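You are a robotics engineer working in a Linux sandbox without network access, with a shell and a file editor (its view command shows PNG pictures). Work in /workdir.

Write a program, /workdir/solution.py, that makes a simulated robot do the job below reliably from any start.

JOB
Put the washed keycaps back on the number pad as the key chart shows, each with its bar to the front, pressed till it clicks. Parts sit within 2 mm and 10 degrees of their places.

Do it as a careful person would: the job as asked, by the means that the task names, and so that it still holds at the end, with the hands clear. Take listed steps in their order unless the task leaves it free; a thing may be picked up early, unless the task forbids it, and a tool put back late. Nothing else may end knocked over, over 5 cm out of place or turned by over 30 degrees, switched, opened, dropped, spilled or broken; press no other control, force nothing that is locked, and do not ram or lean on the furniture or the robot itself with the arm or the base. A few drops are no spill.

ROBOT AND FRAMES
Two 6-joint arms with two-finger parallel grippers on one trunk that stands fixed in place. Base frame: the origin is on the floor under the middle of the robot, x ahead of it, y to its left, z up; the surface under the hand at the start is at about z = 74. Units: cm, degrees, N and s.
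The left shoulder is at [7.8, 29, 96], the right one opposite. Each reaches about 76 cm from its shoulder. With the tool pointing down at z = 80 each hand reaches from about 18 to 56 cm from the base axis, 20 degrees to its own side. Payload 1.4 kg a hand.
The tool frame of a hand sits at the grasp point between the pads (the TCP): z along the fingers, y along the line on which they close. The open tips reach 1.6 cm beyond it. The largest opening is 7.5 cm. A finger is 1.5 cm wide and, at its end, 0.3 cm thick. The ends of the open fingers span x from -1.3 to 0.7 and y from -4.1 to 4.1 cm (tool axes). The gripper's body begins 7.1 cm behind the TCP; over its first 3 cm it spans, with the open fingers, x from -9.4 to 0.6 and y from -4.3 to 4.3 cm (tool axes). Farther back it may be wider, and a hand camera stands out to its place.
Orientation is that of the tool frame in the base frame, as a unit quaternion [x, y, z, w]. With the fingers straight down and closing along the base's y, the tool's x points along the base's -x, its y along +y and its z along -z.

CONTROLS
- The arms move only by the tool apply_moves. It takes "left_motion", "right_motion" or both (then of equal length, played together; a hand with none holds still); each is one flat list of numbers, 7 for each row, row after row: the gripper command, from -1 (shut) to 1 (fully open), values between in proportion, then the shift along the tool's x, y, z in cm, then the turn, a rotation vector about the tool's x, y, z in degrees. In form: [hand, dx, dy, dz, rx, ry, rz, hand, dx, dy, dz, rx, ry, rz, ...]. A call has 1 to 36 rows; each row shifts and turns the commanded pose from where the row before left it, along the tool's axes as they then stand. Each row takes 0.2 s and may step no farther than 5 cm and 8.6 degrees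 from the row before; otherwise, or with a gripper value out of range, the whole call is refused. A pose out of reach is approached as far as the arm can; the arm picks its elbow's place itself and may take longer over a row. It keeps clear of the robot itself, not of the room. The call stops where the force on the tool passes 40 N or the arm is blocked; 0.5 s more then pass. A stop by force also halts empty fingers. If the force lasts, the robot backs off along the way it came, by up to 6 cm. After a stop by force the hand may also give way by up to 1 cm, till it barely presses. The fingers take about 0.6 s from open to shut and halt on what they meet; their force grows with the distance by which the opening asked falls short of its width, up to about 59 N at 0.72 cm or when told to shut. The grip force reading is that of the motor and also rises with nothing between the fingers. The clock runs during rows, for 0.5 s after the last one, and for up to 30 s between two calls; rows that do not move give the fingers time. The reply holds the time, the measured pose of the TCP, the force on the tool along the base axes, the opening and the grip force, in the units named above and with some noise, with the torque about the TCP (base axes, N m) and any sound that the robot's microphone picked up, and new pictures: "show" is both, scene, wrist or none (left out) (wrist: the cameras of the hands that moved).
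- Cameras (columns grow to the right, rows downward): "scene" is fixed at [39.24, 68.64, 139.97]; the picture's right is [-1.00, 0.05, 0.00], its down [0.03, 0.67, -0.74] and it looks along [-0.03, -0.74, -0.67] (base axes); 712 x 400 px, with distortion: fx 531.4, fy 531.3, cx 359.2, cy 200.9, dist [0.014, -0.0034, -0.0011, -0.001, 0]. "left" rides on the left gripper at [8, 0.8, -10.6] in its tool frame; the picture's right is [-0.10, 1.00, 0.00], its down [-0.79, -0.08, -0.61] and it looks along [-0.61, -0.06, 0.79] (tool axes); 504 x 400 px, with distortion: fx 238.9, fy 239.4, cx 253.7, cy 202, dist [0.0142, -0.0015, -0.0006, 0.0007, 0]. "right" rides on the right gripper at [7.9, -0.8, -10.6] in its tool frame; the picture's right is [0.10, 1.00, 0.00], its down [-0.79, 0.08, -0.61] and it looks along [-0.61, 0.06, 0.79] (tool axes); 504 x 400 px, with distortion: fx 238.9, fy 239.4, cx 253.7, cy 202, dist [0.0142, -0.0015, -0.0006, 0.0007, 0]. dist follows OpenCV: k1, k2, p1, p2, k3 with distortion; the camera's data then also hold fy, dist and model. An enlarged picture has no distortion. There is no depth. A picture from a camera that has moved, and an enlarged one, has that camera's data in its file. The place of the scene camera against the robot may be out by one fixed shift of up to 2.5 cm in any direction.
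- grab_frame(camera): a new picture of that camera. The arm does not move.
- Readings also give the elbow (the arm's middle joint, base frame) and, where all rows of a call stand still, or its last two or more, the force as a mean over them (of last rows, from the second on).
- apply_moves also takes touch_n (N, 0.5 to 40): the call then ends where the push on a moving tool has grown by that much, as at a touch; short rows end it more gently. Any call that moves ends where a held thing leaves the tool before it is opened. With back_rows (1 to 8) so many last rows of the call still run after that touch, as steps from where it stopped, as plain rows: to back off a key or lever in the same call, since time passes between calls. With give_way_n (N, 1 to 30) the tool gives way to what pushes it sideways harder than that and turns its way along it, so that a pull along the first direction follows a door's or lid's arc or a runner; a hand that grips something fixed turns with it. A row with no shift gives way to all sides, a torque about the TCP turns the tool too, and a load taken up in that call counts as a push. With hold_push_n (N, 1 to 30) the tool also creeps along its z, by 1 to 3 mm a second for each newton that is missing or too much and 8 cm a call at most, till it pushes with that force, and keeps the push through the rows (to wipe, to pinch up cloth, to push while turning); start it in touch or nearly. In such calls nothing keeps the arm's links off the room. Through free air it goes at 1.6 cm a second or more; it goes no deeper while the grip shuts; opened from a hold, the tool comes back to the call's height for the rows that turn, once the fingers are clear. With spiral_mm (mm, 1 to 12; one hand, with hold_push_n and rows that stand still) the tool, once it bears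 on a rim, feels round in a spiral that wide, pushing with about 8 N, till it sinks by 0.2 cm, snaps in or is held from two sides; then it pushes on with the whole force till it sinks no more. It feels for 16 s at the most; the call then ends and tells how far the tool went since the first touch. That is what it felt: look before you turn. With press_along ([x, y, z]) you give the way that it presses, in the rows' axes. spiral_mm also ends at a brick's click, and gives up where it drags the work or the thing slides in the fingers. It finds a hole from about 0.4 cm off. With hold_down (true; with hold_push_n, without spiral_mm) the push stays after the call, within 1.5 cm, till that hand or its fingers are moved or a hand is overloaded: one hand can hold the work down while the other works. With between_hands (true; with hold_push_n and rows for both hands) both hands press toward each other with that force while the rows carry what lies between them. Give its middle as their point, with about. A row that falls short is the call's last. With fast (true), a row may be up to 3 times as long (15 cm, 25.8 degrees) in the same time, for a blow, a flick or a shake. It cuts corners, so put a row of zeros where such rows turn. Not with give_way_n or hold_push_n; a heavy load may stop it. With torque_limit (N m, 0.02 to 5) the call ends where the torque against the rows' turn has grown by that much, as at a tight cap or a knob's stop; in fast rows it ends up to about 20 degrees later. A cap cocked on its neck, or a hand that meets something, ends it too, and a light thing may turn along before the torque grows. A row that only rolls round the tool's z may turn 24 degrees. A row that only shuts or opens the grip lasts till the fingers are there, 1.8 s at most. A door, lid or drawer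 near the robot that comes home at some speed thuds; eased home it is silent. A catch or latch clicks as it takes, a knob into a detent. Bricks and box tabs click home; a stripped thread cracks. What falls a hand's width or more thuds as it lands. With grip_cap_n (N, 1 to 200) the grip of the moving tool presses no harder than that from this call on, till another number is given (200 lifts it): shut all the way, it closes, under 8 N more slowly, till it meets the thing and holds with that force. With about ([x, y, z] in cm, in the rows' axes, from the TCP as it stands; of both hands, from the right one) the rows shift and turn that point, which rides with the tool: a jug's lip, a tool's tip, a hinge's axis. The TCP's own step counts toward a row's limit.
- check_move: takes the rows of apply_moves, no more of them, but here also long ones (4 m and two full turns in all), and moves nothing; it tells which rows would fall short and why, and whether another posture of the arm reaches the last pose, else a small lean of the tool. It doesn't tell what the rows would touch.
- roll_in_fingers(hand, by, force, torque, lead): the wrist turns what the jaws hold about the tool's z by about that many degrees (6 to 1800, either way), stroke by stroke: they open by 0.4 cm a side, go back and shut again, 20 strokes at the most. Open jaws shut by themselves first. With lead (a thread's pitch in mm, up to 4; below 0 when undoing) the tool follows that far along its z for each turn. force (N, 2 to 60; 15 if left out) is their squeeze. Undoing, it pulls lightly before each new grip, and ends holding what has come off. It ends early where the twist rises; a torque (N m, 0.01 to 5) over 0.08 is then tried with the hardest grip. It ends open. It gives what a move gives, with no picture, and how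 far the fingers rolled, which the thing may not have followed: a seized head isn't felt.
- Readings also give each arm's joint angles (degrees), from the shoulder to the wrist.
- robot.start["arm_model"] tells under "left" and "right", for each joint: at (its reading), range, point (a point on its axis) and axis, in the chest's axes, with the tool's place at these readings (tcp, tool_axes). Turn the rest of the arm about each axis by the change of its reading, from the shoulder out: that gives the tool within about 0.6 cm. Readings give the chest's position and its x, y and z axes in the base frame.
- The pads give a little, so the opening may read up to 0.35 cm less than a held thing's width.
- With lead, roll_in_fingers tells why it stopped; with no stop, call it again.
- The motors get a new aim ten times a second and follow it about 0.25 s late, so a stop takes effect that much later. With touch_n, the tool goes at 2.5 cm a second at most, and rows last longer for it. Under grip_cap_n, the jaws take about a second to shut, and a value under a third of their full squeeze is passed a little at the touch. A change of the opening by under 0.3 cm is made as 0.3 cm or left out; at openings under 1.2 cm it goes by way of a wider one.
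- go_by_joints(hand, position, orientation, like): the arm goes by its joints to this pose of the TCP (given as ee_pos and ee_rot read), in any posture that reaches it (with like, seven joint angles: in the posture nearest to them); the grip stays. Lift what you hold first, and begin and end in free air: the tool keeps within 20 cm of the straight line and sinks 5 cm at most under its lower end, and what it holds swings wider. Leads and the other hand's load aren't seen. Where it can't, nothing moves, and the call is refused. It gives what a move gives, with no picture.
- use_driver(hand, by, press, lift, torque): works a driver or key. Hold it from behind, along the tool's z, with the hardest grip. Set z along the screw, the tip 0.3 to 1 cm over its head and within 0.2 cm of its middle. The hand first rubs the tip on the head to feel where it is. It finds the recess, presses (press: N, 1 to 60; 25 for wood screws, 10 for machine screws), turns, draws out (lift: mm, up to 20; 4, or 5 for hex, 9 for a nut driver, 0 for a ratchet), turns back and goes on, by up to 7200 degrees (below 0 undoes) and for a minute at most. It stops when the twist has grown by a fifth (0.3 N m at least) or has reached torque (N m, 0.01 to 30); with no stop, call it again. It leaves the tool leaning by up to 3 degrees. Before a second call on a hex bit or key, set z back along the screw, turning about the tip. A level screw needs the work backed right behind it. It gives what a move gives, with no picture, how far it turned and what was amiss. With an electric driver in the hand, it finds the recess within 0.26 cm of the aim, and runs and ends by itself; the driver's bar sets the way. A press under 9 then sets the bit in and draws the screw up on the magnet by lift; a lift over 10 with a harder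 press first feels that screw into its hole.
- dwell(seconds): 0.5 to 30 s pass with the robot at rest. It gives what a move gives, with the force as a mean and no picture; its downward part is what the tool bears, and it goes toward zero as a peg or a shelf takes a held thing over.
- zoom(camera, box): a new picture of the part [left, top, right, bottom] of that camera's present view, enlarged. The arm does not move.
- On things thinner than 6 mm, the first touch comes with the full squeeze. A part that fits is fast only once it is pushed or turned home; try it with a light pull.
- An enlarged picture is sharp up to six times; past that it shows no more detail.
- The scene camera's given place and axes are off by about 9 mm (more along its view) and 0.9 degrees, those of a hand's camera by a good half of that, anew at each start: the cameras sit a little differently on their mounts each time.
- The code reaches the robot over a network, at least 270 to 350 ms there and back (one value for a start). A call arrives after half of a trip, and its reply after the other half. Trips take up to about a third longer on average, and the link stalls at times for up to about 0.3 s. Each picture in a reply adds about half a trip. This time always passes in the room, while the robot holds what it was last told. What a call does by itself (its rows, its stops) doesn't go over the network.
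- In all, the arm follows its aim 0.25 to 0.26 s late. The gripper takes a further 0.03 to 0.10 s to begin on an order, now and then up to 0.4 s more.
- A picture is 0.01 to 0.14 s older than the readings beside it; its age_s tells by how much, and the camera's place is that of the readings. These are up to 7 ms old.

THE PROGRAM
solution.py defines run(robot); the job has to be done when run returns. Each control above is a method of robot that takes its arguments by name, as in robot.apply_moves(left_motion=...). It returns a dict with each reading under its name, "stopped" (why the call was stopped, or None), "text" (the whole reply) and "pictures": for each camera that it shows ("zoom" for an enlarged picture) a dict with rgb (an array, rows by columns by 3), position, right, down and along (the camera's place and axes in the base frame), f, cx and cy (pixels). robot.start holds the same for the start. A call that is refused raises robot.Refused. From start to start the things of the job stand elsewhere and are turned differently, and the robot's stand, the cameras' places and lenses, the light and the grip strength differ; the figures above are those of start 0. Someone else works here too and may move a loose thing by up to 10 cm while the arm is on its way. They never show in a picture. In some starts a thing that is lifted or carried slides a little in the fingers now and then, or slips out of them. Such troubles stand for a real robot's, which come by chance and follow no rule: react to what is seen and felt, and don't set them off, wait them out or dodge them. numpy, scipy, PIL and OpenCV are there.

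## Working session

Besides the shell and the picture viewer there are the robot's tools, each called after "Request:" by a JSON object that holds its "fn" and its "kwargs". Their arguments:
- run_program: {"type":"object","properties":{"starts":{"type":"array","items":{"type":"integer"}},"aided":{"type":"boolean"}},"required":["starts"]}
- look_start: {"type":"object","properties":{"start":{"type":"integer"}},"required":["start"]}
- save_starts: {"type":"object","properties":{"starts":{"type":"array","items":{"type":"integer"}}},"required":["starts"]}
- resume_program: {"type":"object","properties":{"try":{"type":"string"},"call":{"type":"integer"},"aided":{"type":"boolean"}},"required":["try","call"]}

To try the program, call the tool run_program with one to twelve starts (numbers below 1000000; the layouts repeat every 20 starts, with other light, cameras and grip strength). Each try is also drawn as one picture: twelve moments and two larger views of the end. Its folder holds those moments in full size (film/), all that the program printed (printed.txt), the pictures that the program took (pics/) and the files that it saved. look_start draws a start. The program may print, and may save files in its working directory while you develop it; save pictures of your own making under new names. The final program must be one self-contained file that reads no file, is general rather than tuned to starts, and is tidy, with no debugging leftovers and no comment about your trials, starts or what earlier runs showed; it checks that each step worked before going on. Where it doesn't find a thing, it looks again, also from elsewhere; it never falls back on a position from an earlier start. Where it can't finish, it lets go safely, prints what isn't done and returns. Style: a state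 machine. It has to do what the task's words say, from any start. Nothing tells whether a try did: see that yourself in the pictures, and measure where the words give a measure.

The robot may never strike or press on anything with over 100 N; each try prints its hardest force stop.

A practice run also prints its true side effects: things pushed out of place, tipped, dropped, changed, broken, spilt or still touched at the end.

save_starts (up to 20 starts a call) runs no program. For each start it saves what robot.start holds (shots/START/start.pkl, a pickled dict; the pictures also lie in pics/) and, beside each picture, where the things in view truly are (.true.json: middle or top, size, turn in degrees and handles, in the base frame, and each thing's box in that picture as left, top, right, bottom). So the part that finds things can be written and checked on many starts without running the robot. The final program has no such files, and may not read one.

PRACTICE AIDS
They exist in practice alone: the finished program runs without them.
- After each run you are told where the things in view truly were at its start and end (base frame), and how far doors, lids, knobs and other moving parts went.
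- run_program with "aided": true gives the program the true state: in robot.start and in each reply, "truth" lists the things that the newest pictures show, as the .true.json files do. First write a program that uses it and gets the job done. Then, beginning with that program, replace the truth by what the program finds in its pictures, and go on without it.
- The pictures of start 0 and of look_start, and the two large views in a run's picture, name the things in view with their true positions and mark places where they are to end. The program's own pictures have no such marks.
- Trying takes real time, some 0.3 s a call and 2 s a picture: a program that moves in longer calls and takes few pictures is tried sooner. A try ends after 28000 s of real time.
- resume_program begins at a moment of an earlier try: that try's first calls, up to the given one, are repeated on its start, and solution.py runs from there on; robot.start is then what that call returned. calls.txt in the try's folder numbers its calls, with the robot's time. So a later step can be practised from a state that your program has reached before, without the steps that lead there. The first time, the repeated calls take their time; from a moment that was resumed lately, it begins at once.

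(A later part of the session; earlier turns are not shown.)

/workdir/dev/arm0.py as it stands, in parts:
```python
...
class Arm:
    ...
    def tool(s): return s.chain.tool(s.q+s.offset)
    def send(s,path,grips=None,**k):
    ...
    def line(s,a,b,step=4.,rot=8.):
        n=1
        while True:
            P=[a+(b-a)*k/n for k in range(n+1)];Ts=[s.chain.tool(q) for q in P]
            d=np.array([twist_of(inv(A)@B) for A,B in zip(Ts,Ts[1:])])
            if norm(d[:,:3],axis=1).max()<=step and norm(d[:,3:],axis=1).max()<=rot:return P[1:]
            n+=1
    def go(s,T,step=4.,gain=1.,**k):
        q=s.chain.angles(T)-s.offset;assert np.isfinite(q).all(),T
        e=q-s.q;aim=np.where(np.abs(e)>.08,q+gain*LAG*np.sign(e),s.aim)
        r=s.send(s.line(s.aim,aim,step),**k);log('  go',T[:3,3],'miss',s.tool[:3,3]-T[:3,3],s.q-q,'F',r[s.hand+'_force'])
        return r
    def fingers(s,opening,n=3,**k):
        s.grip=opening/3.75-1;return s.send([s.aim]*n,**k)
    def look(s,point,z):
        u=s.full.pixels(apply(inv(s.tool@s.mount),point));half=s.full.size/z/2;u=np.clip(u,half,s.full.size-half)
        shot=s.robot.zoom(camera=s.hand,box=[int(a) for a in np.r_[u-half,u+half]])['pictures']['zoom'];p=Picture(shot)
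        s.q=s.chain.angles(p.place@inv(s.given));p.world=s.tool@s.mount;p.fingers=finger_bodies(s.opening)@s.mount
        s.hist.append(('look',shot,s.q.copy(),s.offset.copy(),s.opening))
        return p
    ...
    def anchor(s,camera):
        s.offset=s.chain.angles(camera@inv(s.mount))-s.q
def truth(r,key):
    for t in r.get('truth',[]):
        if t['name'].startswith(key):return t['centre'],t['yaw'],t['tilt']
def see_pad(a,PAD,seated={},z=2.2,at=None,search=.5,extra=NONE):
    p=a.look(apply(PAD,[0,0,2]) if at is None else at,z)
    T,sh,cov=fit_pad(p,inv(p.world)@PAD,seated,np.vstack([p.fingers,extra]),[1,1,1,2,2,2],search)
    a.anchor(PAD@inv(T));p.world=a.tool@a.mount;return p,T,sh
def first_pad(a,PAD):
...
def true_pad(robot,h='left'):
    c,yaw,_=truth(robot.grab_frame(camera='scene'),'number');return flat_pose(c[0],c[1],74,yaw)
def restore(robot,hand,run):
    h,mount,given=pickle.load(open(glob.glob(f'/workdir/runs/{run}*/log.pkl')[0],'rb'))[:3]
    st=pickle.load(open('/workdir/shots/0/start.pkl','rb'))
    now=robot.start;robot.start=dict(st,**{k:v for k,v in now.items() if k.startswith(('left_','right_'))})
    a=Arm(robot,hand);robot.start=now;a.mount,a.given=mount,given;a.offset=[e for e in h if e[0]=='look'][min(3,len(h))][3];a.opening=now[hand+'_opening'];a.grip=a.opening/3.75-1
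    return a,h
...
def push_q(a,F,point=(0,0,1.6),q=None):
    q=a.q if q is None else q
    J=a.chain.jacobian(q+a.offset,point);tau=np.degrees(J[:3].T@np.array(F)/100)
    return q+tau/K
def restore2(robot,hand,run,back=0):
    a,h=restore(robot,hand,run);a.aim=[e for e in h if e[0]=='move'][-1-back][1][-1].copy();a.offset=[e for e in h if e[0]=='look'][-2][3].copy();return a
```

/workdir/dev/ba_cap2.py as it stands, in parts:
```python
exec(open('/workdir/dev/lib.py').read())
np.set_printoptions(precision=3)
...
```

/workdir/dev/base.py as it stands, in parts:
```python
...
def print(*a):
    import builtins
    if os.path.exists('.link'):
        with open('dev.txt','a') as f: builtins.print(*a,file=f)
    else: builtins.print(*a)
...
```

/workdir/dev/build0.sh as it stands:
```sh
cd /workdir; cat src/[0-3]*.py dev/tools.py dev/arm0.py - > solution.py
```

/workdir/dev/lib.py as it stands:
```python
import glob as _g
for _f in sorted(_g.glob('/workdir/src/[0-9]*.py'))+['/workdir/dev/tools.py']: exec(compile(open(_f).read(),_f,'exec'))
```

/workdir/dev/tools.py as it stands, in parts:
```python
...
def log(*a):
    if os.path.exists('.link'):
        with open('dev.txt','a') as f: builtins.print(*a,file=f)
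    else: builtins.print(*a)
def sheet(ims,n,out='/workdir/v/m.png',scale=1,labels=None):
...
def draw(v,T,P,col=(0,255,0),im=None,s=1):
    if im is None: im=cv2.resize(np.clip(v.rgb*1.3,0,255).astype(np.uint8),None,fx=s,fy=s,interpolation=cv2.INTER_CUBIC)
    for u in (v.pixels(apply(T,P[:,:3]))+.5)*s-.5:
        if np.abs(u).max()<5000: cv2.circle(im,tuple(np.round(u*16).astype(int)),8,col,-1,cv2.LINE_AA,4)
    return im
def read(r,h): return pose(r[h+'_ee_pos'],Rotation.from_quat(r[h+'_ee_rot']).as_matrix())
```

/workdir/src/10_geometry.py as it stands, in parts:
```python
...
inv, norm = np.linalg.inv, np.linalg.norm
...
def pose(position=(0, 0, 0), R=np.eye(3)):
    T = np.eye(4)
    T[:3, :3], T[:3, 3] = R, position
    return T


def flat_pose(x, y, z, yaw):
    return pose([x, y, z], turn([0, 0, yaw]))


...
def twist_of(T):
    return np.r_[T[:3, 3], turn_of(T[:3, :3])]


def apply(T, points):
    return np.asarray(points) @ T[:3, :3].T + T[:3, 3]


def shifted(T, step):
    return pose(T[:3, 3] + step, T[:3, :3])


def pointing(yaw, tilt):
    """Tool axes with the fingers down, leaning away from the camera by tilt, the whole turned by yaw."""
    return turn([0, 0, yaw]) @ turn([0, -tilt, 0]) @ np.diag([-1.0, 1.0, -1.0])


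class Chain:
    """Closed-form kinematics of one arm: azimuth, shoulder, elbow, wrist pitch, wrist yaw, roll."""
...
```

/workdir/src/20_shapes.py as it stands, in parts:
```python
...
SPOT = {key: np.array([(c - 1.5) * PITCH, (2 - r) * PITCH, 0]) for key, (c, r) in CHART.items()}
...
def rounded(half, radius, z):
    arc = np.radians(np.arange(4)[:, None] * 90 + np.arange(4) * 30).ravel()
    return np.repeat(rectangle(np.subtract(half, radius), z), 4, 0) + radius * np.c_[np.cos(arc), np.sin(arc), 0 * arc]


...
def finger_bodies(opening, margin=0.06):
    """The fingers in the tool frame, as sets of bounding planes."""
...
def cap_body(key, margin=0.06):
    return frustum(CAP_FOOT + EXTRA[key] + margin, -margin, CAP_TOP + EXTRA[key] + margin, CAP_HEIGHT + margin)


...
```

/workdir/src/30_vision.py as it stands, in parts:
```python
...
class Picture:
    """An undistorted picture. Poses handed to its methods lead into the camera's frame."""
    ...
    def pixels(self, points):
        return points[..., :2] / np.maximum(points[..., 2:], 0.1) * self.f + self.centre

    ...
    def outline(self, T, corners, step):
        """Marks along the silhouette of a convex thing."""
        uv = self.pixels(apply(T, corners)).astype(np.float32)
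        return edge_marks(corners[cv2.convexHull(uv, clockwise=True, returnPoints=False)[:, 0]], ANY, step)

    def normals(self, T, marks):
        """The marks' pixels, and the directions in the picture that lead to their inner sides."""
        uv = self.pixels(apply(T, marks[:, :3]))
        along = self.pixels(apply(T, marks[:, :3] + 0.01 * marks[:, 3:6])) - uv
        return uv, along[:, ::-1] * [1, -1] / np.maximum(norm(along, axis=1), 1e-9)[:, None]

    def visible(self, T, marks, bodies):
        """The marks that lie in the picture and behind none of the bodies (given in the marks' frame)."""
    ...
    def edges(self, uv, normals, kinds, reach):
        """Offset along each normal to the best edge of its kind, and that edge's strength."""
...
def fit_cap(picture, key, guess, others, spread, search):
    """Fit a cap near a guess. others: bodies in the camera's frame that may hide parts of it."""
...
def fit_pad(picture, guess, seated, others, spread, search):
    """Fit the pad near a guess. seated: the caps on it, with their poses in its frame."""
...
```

View /workdir/v/m.png

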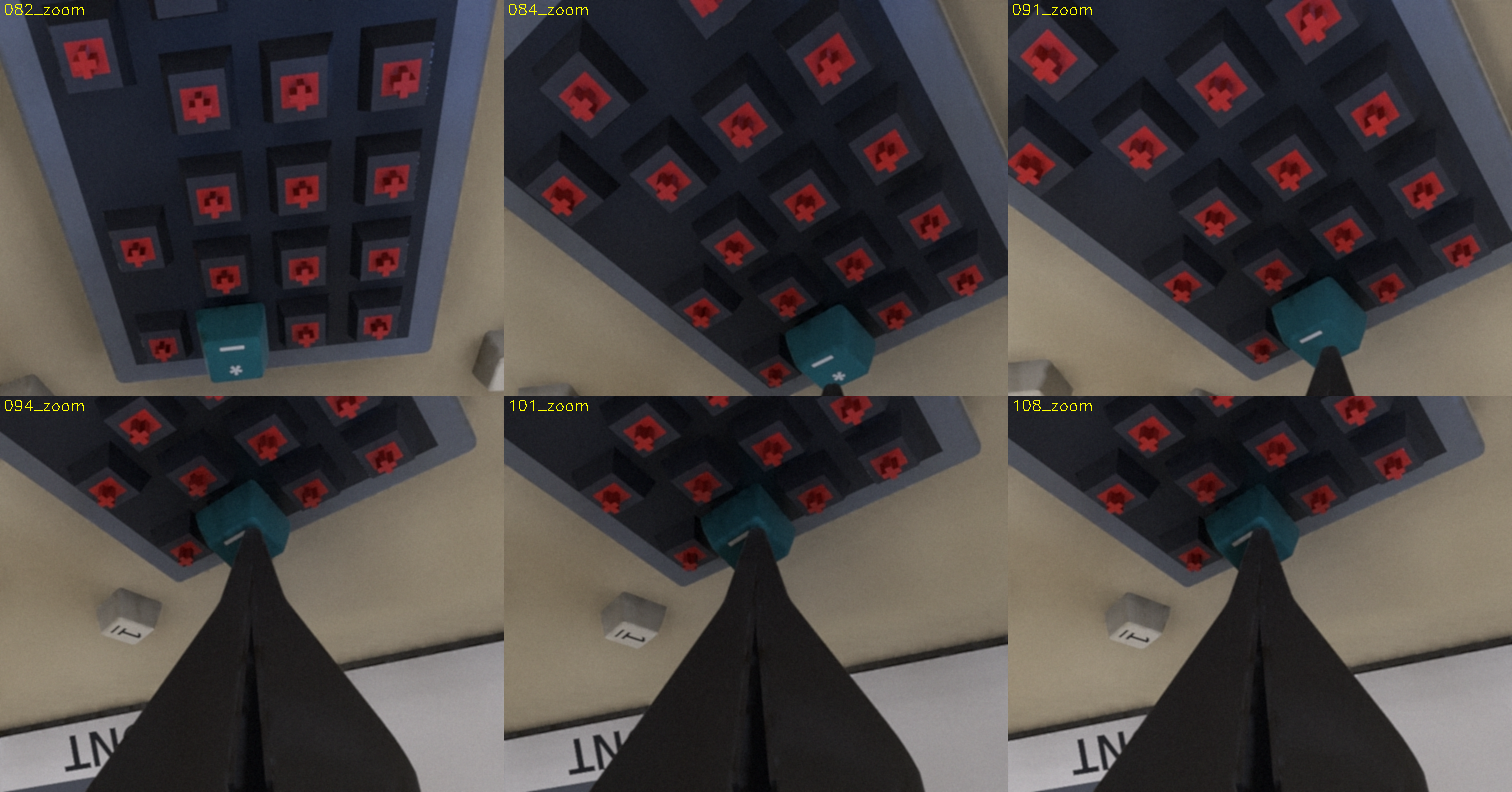

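```bash
cd /workdir; python3 - <<'E'
import json,glob
for f in sorted(glob.glob('shots/0/pics/*.true.json'))[:1]+sorted(glob.glob('runs/011*/pics/*.true.json'))[:1]:
    d=json.load(open(f));print(f,type(d))
    for t in (d if isinstance(d,list) else d.get('things',d)):print(t)
E
cat runs/004_start0/solution.py | tail -40; cat dev/ba_pad.py | head -30
```

```text
shots/0/pics/000_left.true.json <class 'dict'>
{'name': 'number pad', 'centre': [48.5, 5.0, 74.7], 'size': [9.4, 11.3, 1.5], 'yaw': -90.0, 'tilt': 0, 'foot_top_z': [74.0, 75.5], 'box': [179, 169, 239, 224]}
{'name': 'lock keycap', 'centre': [39.6, 0.9, 74.5], 'size': [1.8, 1.8, 1.1], 'yaw': -57.0, 'tilt': 0, 'foot_top_z': [74.0, 75.1], 'box': [170, 149, 185, 163]}
{'name': 'slash keycap', 'centre': [45.7, -8.4, 74.5], 'size': [1.8, 1.8, 1.1], 'yaw': -91.0, 'tilt': 0, 'foot_top_z': [74.0, 75.1], 'box': [132, 184, 145, 195]}
{'name': 'star keycap', 'centre': [40.3, 17.8, 74.5], 'size': [1.8, 1.8, 1.1], 'yaw': -68.0, 'tilt': 0, 'foot_top_z': [74.0, 75.1], 'box': [270, 145, 284, 159]}
{'name': 'minus keycap', 'centre': [36.8, 26.2, 74.5], 'size': [1.8, 1.8, 1.1], 'yaw': -72.0, 'tilt': 0, 'foot_top_z': [74.0, 75.1], 'box': [322, 120, 336, 136]}
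{'name': 'seven keycap', 'centre': [51.2, -6.4, 74.5], 'size': [1.8, 1.8, 1.1], 'yaw': -27.0, 'tilt': 0, 'foot_top_z': [74.0, 75.1], 'box': [153, 205, 161, 215]}
{'name': 'eight keycap', 'centre': [58.1, 23.3, 74.5], 'size': [1.8, 1.8, 1.1], 'yaw': -100.0, 'tilt': 0, 'foot_top_z': [74.0, 75.1], 'box': [300, 224, 310, 234]}
{'name': 'nine keycap', 'centre': [30.0, -7.2, 74.5], 'size': [1.8, 1.8, 1.1], 'yaw': -62.0, 'tilt': 0, 'foot_top_z': [74.0, 75.1], 'box': [96, 90, 116, 108]}
{'name': 'plus keycap', 'centre': [34.1, 7.1, 74.5], 'size': [1.8, 3.7, 1.1], 'yaw': -98.0, 'tilt': 0, 'foot_top_z': [74.0, 75.1], 'box': [201, 107, 214, 132]}
{'name': 'four keycap', 'centre': [55.6, 12.7, 74.5], 'size': [1.8, 1.8, 1.1], 'yaw': -93.0, 'tilt': 0, 'foot_top_z': [74.0, 75.1], 'box': [250, 218, 259, 227]}
{'name': 'five keycap', 'centre': [54.7, -12.1, 74.5], 'size': [1.8, 1.8, 1.1], 'yaw': -80.0, 'tilt': 0, 'foot_top_z': [74.0, 75.1], 'box': [131, 221, 142, 231]}
{'name': 'six keycap', 'centre': [38.9, -3.8, 74.5], 'size': [1.8, 1.8, 1.1], 'yaw': -64.0, 'tilt': 0, 'foot_top_z': [74.0, 75.1], 'box': [142, 146, 158, 161]}
{'name': 'one keycap', 'centre': [55.8, -3.2, 74.5], 'size': [1.8, 1.8, 1.1], 'yaw': -73.0, 'tilt': 0, 'foot_top_z': [74.0, 75.1]}
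{'name': 'two keycap', 'centre': [45.5, -24.0, 74.5], 'size': [1.8, 1.8, 1.1], 'yaw': -11.0, 'tilt': 0, 'foot_top_z': [74.0, 75.1], 'box': [50, 188, 65, 199]}
{'name': 'three keycap', 'centre': [53.9, 22.4, 74.5], 'size': [1.8, 1.8, 1.1], 'yaw': -109.0, 'tilt': 0, 'foot_top_z': [74.0, 75.1], 'box': [296, 208, 307, 219]}
{'name': 'enter keycap', 'centre': [50.9, 27.0, 74.5], 'size': [1.8, 3.7, 1.1], 'yaw': -128.0, 'tilt': 0, 'foot_top_z': [74.0, 75.1]}
        r = self.shoulder[0] + np.sin(lean) @ self.links
        h = self.shoulder[1] + np.cos(lean) @ self.links
        R = Rot.from_euler('ZYXZ'[:3], [q[0], np.degrees(lean[2]), -q[4]], degrees=True).as_matrix() @ rv([0, 0, q[5]])
        az = np.radians(q[0])
        w = np.array([self.base[0] + r * np.cos(az), self.base[1] + r * np.sin(az), h])
        return pose(w - R @ self.wrist, R)
def ok(c,T):
    q=c.angles(T);return np.all((q>c.limits[:,0]+3)&(q<c.limits[:,1]-3)) and q[2]>20
def run(robot):
    log=[]
    A={h:Arm(robot,h) for h in ['left','right']};C={h:Chain(robot.start,h) for h in A}
    caps={t['name'].split()[0]:(t['centre'],t['yaw']) for t in robot.start['truth'] if 'keycap' in t['name']}
    caps['zero']=([54.5,-21,74.5],None);caps['dot']=([31.8,14.9,74.5],None)
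    for h,o,s in [('left','right',1),('right','left',-1)]:
        A[o].go(pose([26,-42*s,96],orient(0,0)),show='none')
        a=A[h];c=C[h]
        for yaw,tilt in [(0,-8),(-55*s,0),(50*s,10)]:
          for n,(P,y) in sorted(caps.items(),key=lambda k:k[1][0][1]):
            if (P[1]>4)!=(s>0):continue
            d=np.array(P[:2])-c.base;az=np.degrees(np.arctan2(d[1],d[0]));u=np.r_[d/np.linalg.norm(d),0]
            best=None
            for t in range(tilt,30,2):
              for back in np.arange(-2,5,1.):
                Rr=orient(az+yaw,t);T=pose(np.array(P)+[0,0,4.5]-back*rv([0,0,yaw])@u,Rr)
                if ok(c,T) and best is None:best=T
            if best is None:continue
            r=a.go(best,show='none')
            pic=robot.grab_frame(camera=h)['pictures'][h]
            log.append(dict(kind='cap',name=n,h=h,P=P,yaw=y,r=r,full=pic,z=robot.zoom(camera=h,box=box(pic,P,4.5))['pictures']['zoom']))
        P=[48.5,5,75]
        for yaw,tilt,back,up in [(0,0,0,4),(-50,0,1,4),(50,10,2,4),(0,20,0,3),(90,0,2,6),(-90,0,2,6),(0,-10,6,9)]:
            d=np.array(P[:2])-c.base;az=np.degrees(np.arctan2(d[1],d[0]));u=np.r_[d/np.linalg.norm(d),0]
            for more in range(12):
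                T=pose(np.array(P)+[0,0,up]-(back+more)*u,orient(az+yaw,tilt))
                if ok(c,T):break
            r=a.go(T,show='wrist');pic=r['pictures'][h]
            for z in (2,3.5):
                log.append(dict(kind='pad',h=h,r=r,full=pic,z=robot.zoom(camera=h,box=box(pic,P,z))['pictures']['zoom']))
        a.go(pose([30,20*s,92],orient(0,0)),show='none')
    pickle.dump(log,open('log.pkl','wb'))
exec(open('/workdir/dev/vis0.py').read())
D0=dict(W=4.71,L=5.66,h=.7,b=.1,rc=.15,zb=0.,pw=3.95,pl=4.9,zp=.7,sx=.35,sy=.28,zs=1.13,a=.2,t=.06,hx=.55,zh=1.1,bias=0.)
names=list(D0);x=np.array(list(D0.values()))
def model(x):
    d=dict(zip(names,x));a,t=d['a'],d['t']
    cr=np.array([[a,t],[t,t],[t,a],[-t,a],[-t,t],[-a,t],[-a,-t],[-t,-t],[-t,-a],[t,-a],[t,-t],[a,-t]])
    V=[ring(d['W'],d['L'],d['rc'],d['zb']),ring(d['W'],d['L'],d['rc'],d['h']-d['b']),ring(d['W']-d['b'],d['L']-d['b'],.05,d['h']),rect(d['pw'],d['pl'],d['zp'])]
    for g in GRID:
        o=np.r_[g,0];V+=[rect(d['sx'],d['sy'],d['zs'])+o,np.c_[cr,np.full(12,1.5)]+o,rect(d['hx'],d['hx'],d['zh'])+o]
    return np.concatenate(V)
Wt=np.array([[0,0,0],[-.33,-.33,-.33],[1,0,0],[1,0,0],[.33,.33,.33]])
def observe(v,T,x,R):
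    V=model(x);d=dict(zip(names,x))
    segs=sil(v,T,V[:48],0,0)+loop(48,4,1)
    for k in range(17):segs+=loop(52+20*k,4,2)+loop(56+20*k,12,3)+loop(68+20*k,4,4)
    i,j,l,k=seg_samples(v,T,V,segs,3);P,uv,n=geom(v,T,V,i,j,l)
    eye=inv(T)[:3,3];B=[];C=[]
    for g in GRID:
        o=np.r_[g,0];B.append(planes(np.r_[rect(.75,.75,d['zp']+.01),rect(.6,.6,d['zh']-.02)]+o));C.append(planes(np.r_[rect(.26,.26,1.0),rect(.26,.26,1.49)]+o))
    ok=~hidden(eye,P,B)&~(hidden(eye,P,C)&(k!=3))&(uv.min(1)>6)&(uv[:,0]<498)&(uv[:,1]<390)
    tool=inv(T)@inv(v.T)@v.tool
    for s in (1,-1):
        F=np.array([[a,s*(3.75+b),c] for a,b,c in [(1.3,-.6,2.2),(1.3,.8,2.2),(-2,-.6,2.2),(-2,.8,2.2),(1.3,-.6,-6),(1.3,2.5,-6),(-8,-.6,-6),(-8,2.5,-6)]]);ok&=~hidden(eye,P,[planes(app(tool,F))])
    i,j,l,k,uv,n=[q[ok] for q in (i,j,l,k,uv,n)]
    off,st=measure(v,uv,n,Wt[k],R);ok=st>6
    return [q[ok] for q in (i,j,l,k,uv+n*off[:,None],n)]
log=pickle.load(open(glob.glob('runs/004*/log.pkl')[0],'rb'));VS=[]
for e in [e for e in log if e['kind']=='pad']:
    v=View(e['z']);v.tool=read(e['r'],e['h'])
    if len(VS)%2==0:T,a,b=pad_init(v,-90)
```

```bash
cd /workdir; python3 - <<'E'
s=open('dev/arm0.py').read()
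s=s.replace("""    a.anchor(PAD@inv(T));p.world=a.tool@a.mount;return p,T,sh""","""    if sh<.8:
        T,sh,cov=max([fit_pad(p,shifted(inv(p.world)@PAD@flat_pose(0,0,0,yaw),[0,0,dz]),seated,np.vstack([p.fingers,extra]),[2,2,2,4,4,4],1.5) for dz in (-.8,0,.8) for yaw in(-2,2)],key=lambda r:r[1]);log('  refit',sh)
    a.anchor(PAD@inv(T));p.world=a.tool@a.mount;return p,T,sh""")
s=s.replace("return t['centre'],t['yaw'],t['tilt']","return t['centre'],t['yaw'],t['tilt'],t['foot_top_z']").replace("c,yaw,_=truth(robot.grab_frame(camera='scene'),'number');return flat_pose(c[0],c[1],74,yaw)","c,yaw,*_=truth(robot.grab_frame(camera='scene'),'number');return flat_pose(c[0],c[1],74.2,yaw)")
open('dev/arm0.py','w').write(s)
E
sh dev/build0.sh <<'E'
def run(robot):
  try:
    L=restore2(robot,'left','006')
    PAD=true_pad(robot);S={'star':pose(SPOT['star']+[0,0,1.7])}
    C=PAD@S['star']
    p,T,sh=see_pad(L,PAD,S,2.5);log(sh,L.offset)
    for yaw,tilt in ((20,15),(62,40),(110,25),(62,10)):
        R=pointing(yaw,tilt);G=pose(np.array([0,0,2.57])-R@[0.54,0,1.55],R)
        if yaw==62 and tilt==10:G=shifted(G,[-1,-2,0])
        L.go(C@G);p,T,sh=see_pad(L,PAD,S,3,C[:3,3]);U,sh2,_=fit_cap(p,'star',T@S['star'],p.fingers,[.3,.3,.3,5,5,5],.3);log(sh,sh2,twist_of(pose(-SPOT['star'])@inv(T)@U))
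    L.fingers(0,5,grip_cap_n=200)
    R=pointing(62,20);G=pose(np.array([0,0,1.07])-R@[0.54,0,1.55],R)
    L.go(shifted(C@G,[0,0,1.0]))
    for k in range(3):
        p,T,sh=see_pad(L,PAD,S,2.5,C[:3,3]);log(sh,L.offset,twist_of(inv(C@G)@L.tool))
        L.go(shifted(C@G,[0,0,.4-.2*k]))
    p,T,sh=see_pad(L,PAD,S,2.5,C[:3,3]);log(sh,L.offset,twist_of(inv(C@G)@L.tool))
    for F in (3,6,10,14,18,22,26,30):
        q=push_q(L,[0,0,-F])+[0,.8,.3,0,0,0]
        r=L.send(L.line(L.aim,q,1)+[q]*2);log(F,L.aim-L.q,r['left_ee_pos'],r['left_force'],truth(robot.zoom(camera='left',box=[150,120,350,279]),'star'))
        if r['stopped']:break
    L.go(shifted(L.tool,[-1,0,3]))
    L.fingers(5)
    p=L.look(C[:3,3],4);log(truth(robot.grab_frame(camera='left'),'star'))
  finally:
    pickle.dump((L.hist,L.mount,L.given),open('log.pkl','wb'))
E
```

```text
(no output)
```

Request:
{"fn": "resume_program", "kwargs": {"try": "006_start20", "call": 65, "aided": true}}

```text
start 20: the program ran to its end; ended at 116 s after 39 calls; force stops 0; side effects: none; picture: runs/012_start20/film.png
truly, at the start (base frame, cm): number pad middle [48.5, 5.0, 74.7], turned -90.0 degrees; lock keycap middle [39.6, 0.9, 74.5], turned -57.0 degrees; slash keycap middle [45.7, -8.4, 74.5], turned -91.0 degrees; star keycap middle [40.3, 17.8, 74.5], turned -68.0 degrees; minus keycap middle [36.8, 26.2, 74.5], turned -72.0 degrees; seven keycap middle [51.2, -6.4, 74.5], turned -27.0 degrees; eight keycap middle [58.1, 23.3, 74.5], turned -100.0 degrees; nine keycap middle [30.0, -7.2, 74.5], turned -62.0 degrees; plus keycap middle [34.1, 7.1, 74.5], turned -98.0 degrees; four keycap middle [55.6, 12.7, 74.5], turned -93.0 degrees; five keycap middle [54.7, -12.1, 74.5],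 turned -80.0 degrees; six keycap middle [38.9, -3.8, 74.5], turned -64.0 degrees; one keycap middle [55.8, -3.2, 74.5], turned -73.0 degrees; two keycap middle [45.5, -24.0, 74.5], turned -11.0 degrees; three keycap middle [53.9, 22.4, 74.5], turned -109.0 degrees; enter keycap middle [50.9, 27.0, 74.5], turned -128.0 degrees
truly, at the end (base frame, cm): number pad middle [48.6, 5.0, 74.7], turned -89.0 degrees; lock keycap middle [39.6, 0.9, 74.5], turned -57.0 degrees; slash keycap middle [45.7, -8.4, 74.5], turned -91.0 degrees; star keycap middle [52.4, 4.1, 76.3], turned -89.0 degrees; minus keycap middle [36.8, 26.2, 74.5], turned -72.0 degrees; seven keycap middle [51.2, -6.4, 74.5], turned -27.0 degrees; eight keycap middle [58.1, 23.3, 74.5], turned -100.0 degrees; nine keycap middle [30.0, -7.2, 74.5], turned -62.0 degrees; plus keycap middle [34.1, 7.1, 74.5], turned -98.0 degrees; four keycap middle [55.6, 12.7, 74.5], turned -93.0 degrees; five keycap middle [54.7, -12.1, 74.5], turned -80.0 degrees; six keycap middle [38.9, -3.8, 74.5], turned -64.0 degrees; one keycap middle [55.8, -3.2, 74.5], turned -73.0 degrees; two keycap middle [45.5, -24.0, 74.5], turned -11.0 degrees; three keycap middle [53.9, 22.4, 74.5], turned -109.0 degrees; enter keycap middle [50.9, 27.0, 74.5], turned -128.0 degrees
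```

```bash
cd /workdir; cat runs/012*/dev.txt | cut -c1-300
```

```text
0.9547738693467337 [ 0.93  5.05 -8.99  7.05  0.16 -0.52]
  go [52.47  4.   80.11] miss [ 0.08  0.11 -0.01] [ 0.05 -0.61  1.26 -1.01  0.39 -0.36] F [3.3, -2.6, 0.0]
0.9287305122494433 1.0 [-0.16 -0.03  1.82  0.17  1.06  0.59]
  go [51.91  4.38 80.  ] miss [-0.15 -0.02 -0.13] [-0.06  0.06  0.09  0.14 -0.14  0.04] F [2.9, -1.3, -1.2]
  refit 0.8842832469775475
0.8842832469775475 0.48148148148148145 [-0.03 -0.06  1.65 -0.16  0.03  0.31]
  go [52.27  4.05 80.1 ] miss [-0.06  0.01 -0.05] [-0.05 -0.46  1.02 -0.81  0.07 -0.09] F [-5.9, 4.0, 0.0]
0.9130434782608695 0.8888888888888888 [ 0.05 -0.13  1.72 -1.92  0.11  0.65]
  go [50.64  4.96 80.09] miss [ 0.09  0.07 -0.07] [ 0.12  0.32 -0.48  0.21  0.05 -0.21] F [-4.5, 3.0, 0.8]
0.9619238476953907 0.9629629629629629 [-0.04 -0.09  1.73 -1.56  0.81  1.  ]
  go [52.41  4.12 79.61] miss [ 0.    0.13 -0.16] [ 0.08  0.04  0.29 -0.25  0.12  0.1 ] F [5.2, -2.8, -0.3]
  refit 0.9666666666666667
0.9666666666666667 [ 0.53  3.01 -4.94  5.09  0.7  -0.54] [ 0.68  0.14 -0.86 -0.08  0.48  0.07]
  go [52.41  4.12 79.01] miss [-0.11 -0.09 -0.1 ] [-0.11  0.19 -0.17  0.21 -0.07 -0.08] F [-5.3, 3.2, 0.4]
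0.9433962264150944 [ 0.78  3.04 -5.49  5.49  0.77 -0.48] [-0.2   0.08 -0.45  0.03  0.03 -0.09]
  go [52.41  4.12 78.81] miss [ 0.01 -0.08 -0.16] [-0.09  0.28 -0.18 -0.08  0.08 -0.11] F [1.2, 1.0, 3.3]
0.9572301425661914 [ 0.84  3.   -5.36  5.42  0.77 -0.47] [-0.    0.06 -0.02  0.01 -0.06 -0.16]
  go [52.41  4.12 78.61] miss [-0.02 -0.    0.03] [ 0.01  0.08 -0.24  0.29 -0.11  0.14] F [-5.7, 3.2, 0.4]
0.9524793388429752 [ 0.84  2.96 -5.35  5.41  0.8  -0.57] [-0.01  0.05 -0.04  0.06  0.01  0.07]
3 [ 0.03  1.7   1.19  0.6  -0.24  0.15] [52.18, 3.23, 78.98] [0.3, -1.1, 3.5] ([52.4, 4.1, 76.4], -89.0, 0, [75.9, 77.0])
6 [0.02 2.86 1.62 1.44 0.01 0.03] [52.11, 3.23, 78.86] [0.7, 0.4, 8.7] ([52.4, 4.1, 76.4], -89.0, 0, [75.8, 77.0])
10 [-0.06  4.36  2.37  2.6   0.13 -0.14] [52.1, 3.25, 78.75] [2.2, -0.7, 12.6] ([52.4, 4.1, 76.4], -89.0, 0, [75.8, 77.0])
14 [ 0.01  5.74  3.28  3.42 -0.1   0.03] [52.04, 3.29, 78.58] [-0.8, -0.6, 16.0] ([52.4, 4.1, 76.4], -89.0, 1, [75.8, 77.0])
   TEXT ['heard: snap']
18 [-0.02  7.24  3.94  4.37  0.03 -0.  ] [51.93, 3.34, 78.37] [-1.0, -0.3, 19.2] ([52.4, 4.1, 76.3], -89.0, 0, [75.7, 76.9])
22 [ 0.1   8.81  4.45  5.28 -0.09  0.01] [51.72, 3.37, 78.13] [-1.6, 0.6, 22.3] ([52.4, 4.1, 76.3], -89.0, 0, [75.7, 76.9])
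26 [-0.01  9.83  5.49  5.9  -0.03  0.03] [51.54, 3.47, 77.66] [-0.9, -0.3, 26.8] ([52.4, 4.1, 76.3], -89.0, 0, [75.7, 76.9])
   TEXT ['stops so far: 1', 'stopped in row 4 (left hand): the arm was blocked (hand on something outside); the commanded pose is now the measured one']
30 [0. 0. 0. 0. 0. 0.] [52.21, 3.3, 78.89] [-2.8, 0.4, 6.1] ([52.4, 4.1, 76.3], -89.0, 0, [75.7, 76.9])
   TEXT ['stops so far: 1']
  go [51.47  4.26 81.49] miss [-1.04  0.53 -2.29] [-0.04  2.06  1.02  0.16 -0.03 -0.19] F [-0.1, 0.1, -0.9]
   TEXT ['stops so far: 1']
([52.4, 4.1, 76.3], -89.0, 0, [75.7, 76.8])
```

```bash
cd /workdir; cat > dev/ba_rest.py <<'E'
exec(open('/workdir/dev/lib.py').read())
np.set_printoptions(precision=3)
h,mount,given=pickle.load(open('runs/012_start20/log.pkl','rb'));ch=Chain(pickle.load(open('shots/0/start.pkl','rb')),'left')
PAD=flat_pose(48.6,5,74.2,-89);S={'star':pose(SPOT['star']+[0,0,1.65])}
looks=[e for e in h if e[0]=='look'];VS=[]
for i,e in enumerate(looks[:6]):
    v=Picture(e[1]);W=ch.tool(e[2]+looks[i+1][3])@mount;F=finger_bodies(e[4])@mount
    hide=np.vstack([F,(cap_body('star',.1)@inv(inv(W)@PAD@S['star']))[None]])
    T,sh,cov=fit_pad(v,inv(W)@PAD,{},hide,[1,1,1,3,3,3],.3);T,sh,cov=fit_pad(v,T,{},hide,[1,1,1,3,3,3],0);print(sh,np.sqrt(np.diag(cov)),inv(T)[:3,3]-SPOT['star']);VS.append((v,T,F))
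def corners(s):
    return s*np.vstack([rounded([.9,.9],.112,0),rounded([.704,.704],.119,1.037),rounded([.674,.674],.09,1.067)])
x=np.array([0,0,1.65,0,1.02])
def place(x):return flat_pose(*(SPOT['star']+x[:3]),x[3])
for it,R in enumerate([8,6,5,4,3,3,3,3]):
    A=[];b=[];ims=[]
    for v,T,F in VS:
        U=T@place(x);m=v.visible(U,v.outline(U,corners(x[4]),.02),F@U);uv,n=v.normals(U,m);off,st=v.edges(uv,n,np.zeros(len(m),int),R);ok=st>4
        f=lambda y:(v.pixels(apply(T@place(y),m[:,:3]*y[4]/x[4]))*n).sum(1)
        J=np.array([(f(x+1e-4*e)-f(x))/1e-4 for e in np.eye(5)]).T;w=ok/(1+(off/(R/4))**2)
        A.append(J*np.sqrt(w)[:,None]);b.append(off*np.sqrt(w))
        c=(v.pixels(apply(U,[0,0,.5]))*4).astype(int);im=np.pad(draw(v,U,m[::3],s=4),((250,250),(250,250),(0,0)))[c[1]:c[1]+500,c[0]:c[0]+500];ims.append(im)
    x=x+np.linalg.lstsq(np.vstack(A),np.concatenate(b),rcond=None)[0];print(x,[round(np.median(abs(q)),2) for q in b])
sheet([255*(i/255.)**.7 for i in ims],3)
E
python3 dev/ba_rest.py
```

```text
0.9713914174252276 [0.001 0.002 0.002 0.024 0.025 0.012] [ -0.863 -10.334  14.336]
0.9354066985645934 [0.004 0.002 0.005 0.044 0.033 0.02 ] [-9.873 -2.89  14.029]
0.9271402550091075 [0.002 0.004 0.002 0.021 0.017 0.022] [ -7.892 -12.554   8.61 ]
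0.9682151589242054 [0.001 0.003 0.004 0.03  0.025 0.021] [  3.167 -10.69   12.005]
0.989406779661017 [0.002 0.003 0.004 0.036 0.029 0.022] [-5.712 -9.607 14.729]
0.973404255319149 [0.002 0.003 0.003 0.029 0.024 0.02 ] [-6.491 -9.948 12.203]
[0.014 0.008 1.619 0.558 1.012] [np.float64(0.72), np.float64(0.55), np.float64(1.07), np.float64(0.75), np.float64(0.55), np.float64(0.56)]
[0.016 0.009 1.616 0.6   1.011] [np.float64(0.32), np.float64(0.28), np.float64(0.35), np.float64(0.39), np.float64(0.26), np.float64(0.27)]
[0.016 0.009 1.615 0.596 1.011] [np.float64(0.3), np.float64(0.28), np.float64(0.28), np.float64(0.31), np.float64(0.21), np.float64(0.25)]
[0.016 0.009 1.615 0.583 1.011] [np.float64(0.3), np.float64(0.26), np.float64(0.25), np.float64(0.3), np.float64(0.21), np.float64(0.25)]
[0.016 0.01  1.614 0.549 1.011] [np.float64(0.28), np.float64(0.26), np.float64(0.25), np.float64(0.29), np.float64(0.2), np.float64(0.25)]
[0.016 0.01  1.614 0.538 1.011] [np.float64(0.28), np.float64(0.25), np.float64(0.25), np.float64(0.28), np.float64(0.2), np.float64(0.24)]
[0.016 0.01  1.614 0.536 1.011] [np.float64(0.28), np.float64(0.25), np.float64(0.25), np.float64(0.27), np.float64(0.2), np.float64(0.24)]
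[0.016 0.01  1.614 0.535 1.011] [np.float64(0.28), np.float64(0.24), np.float64(0.24), np.float64(0.27), np.float64(0.2), np.float64(0.24)]
```

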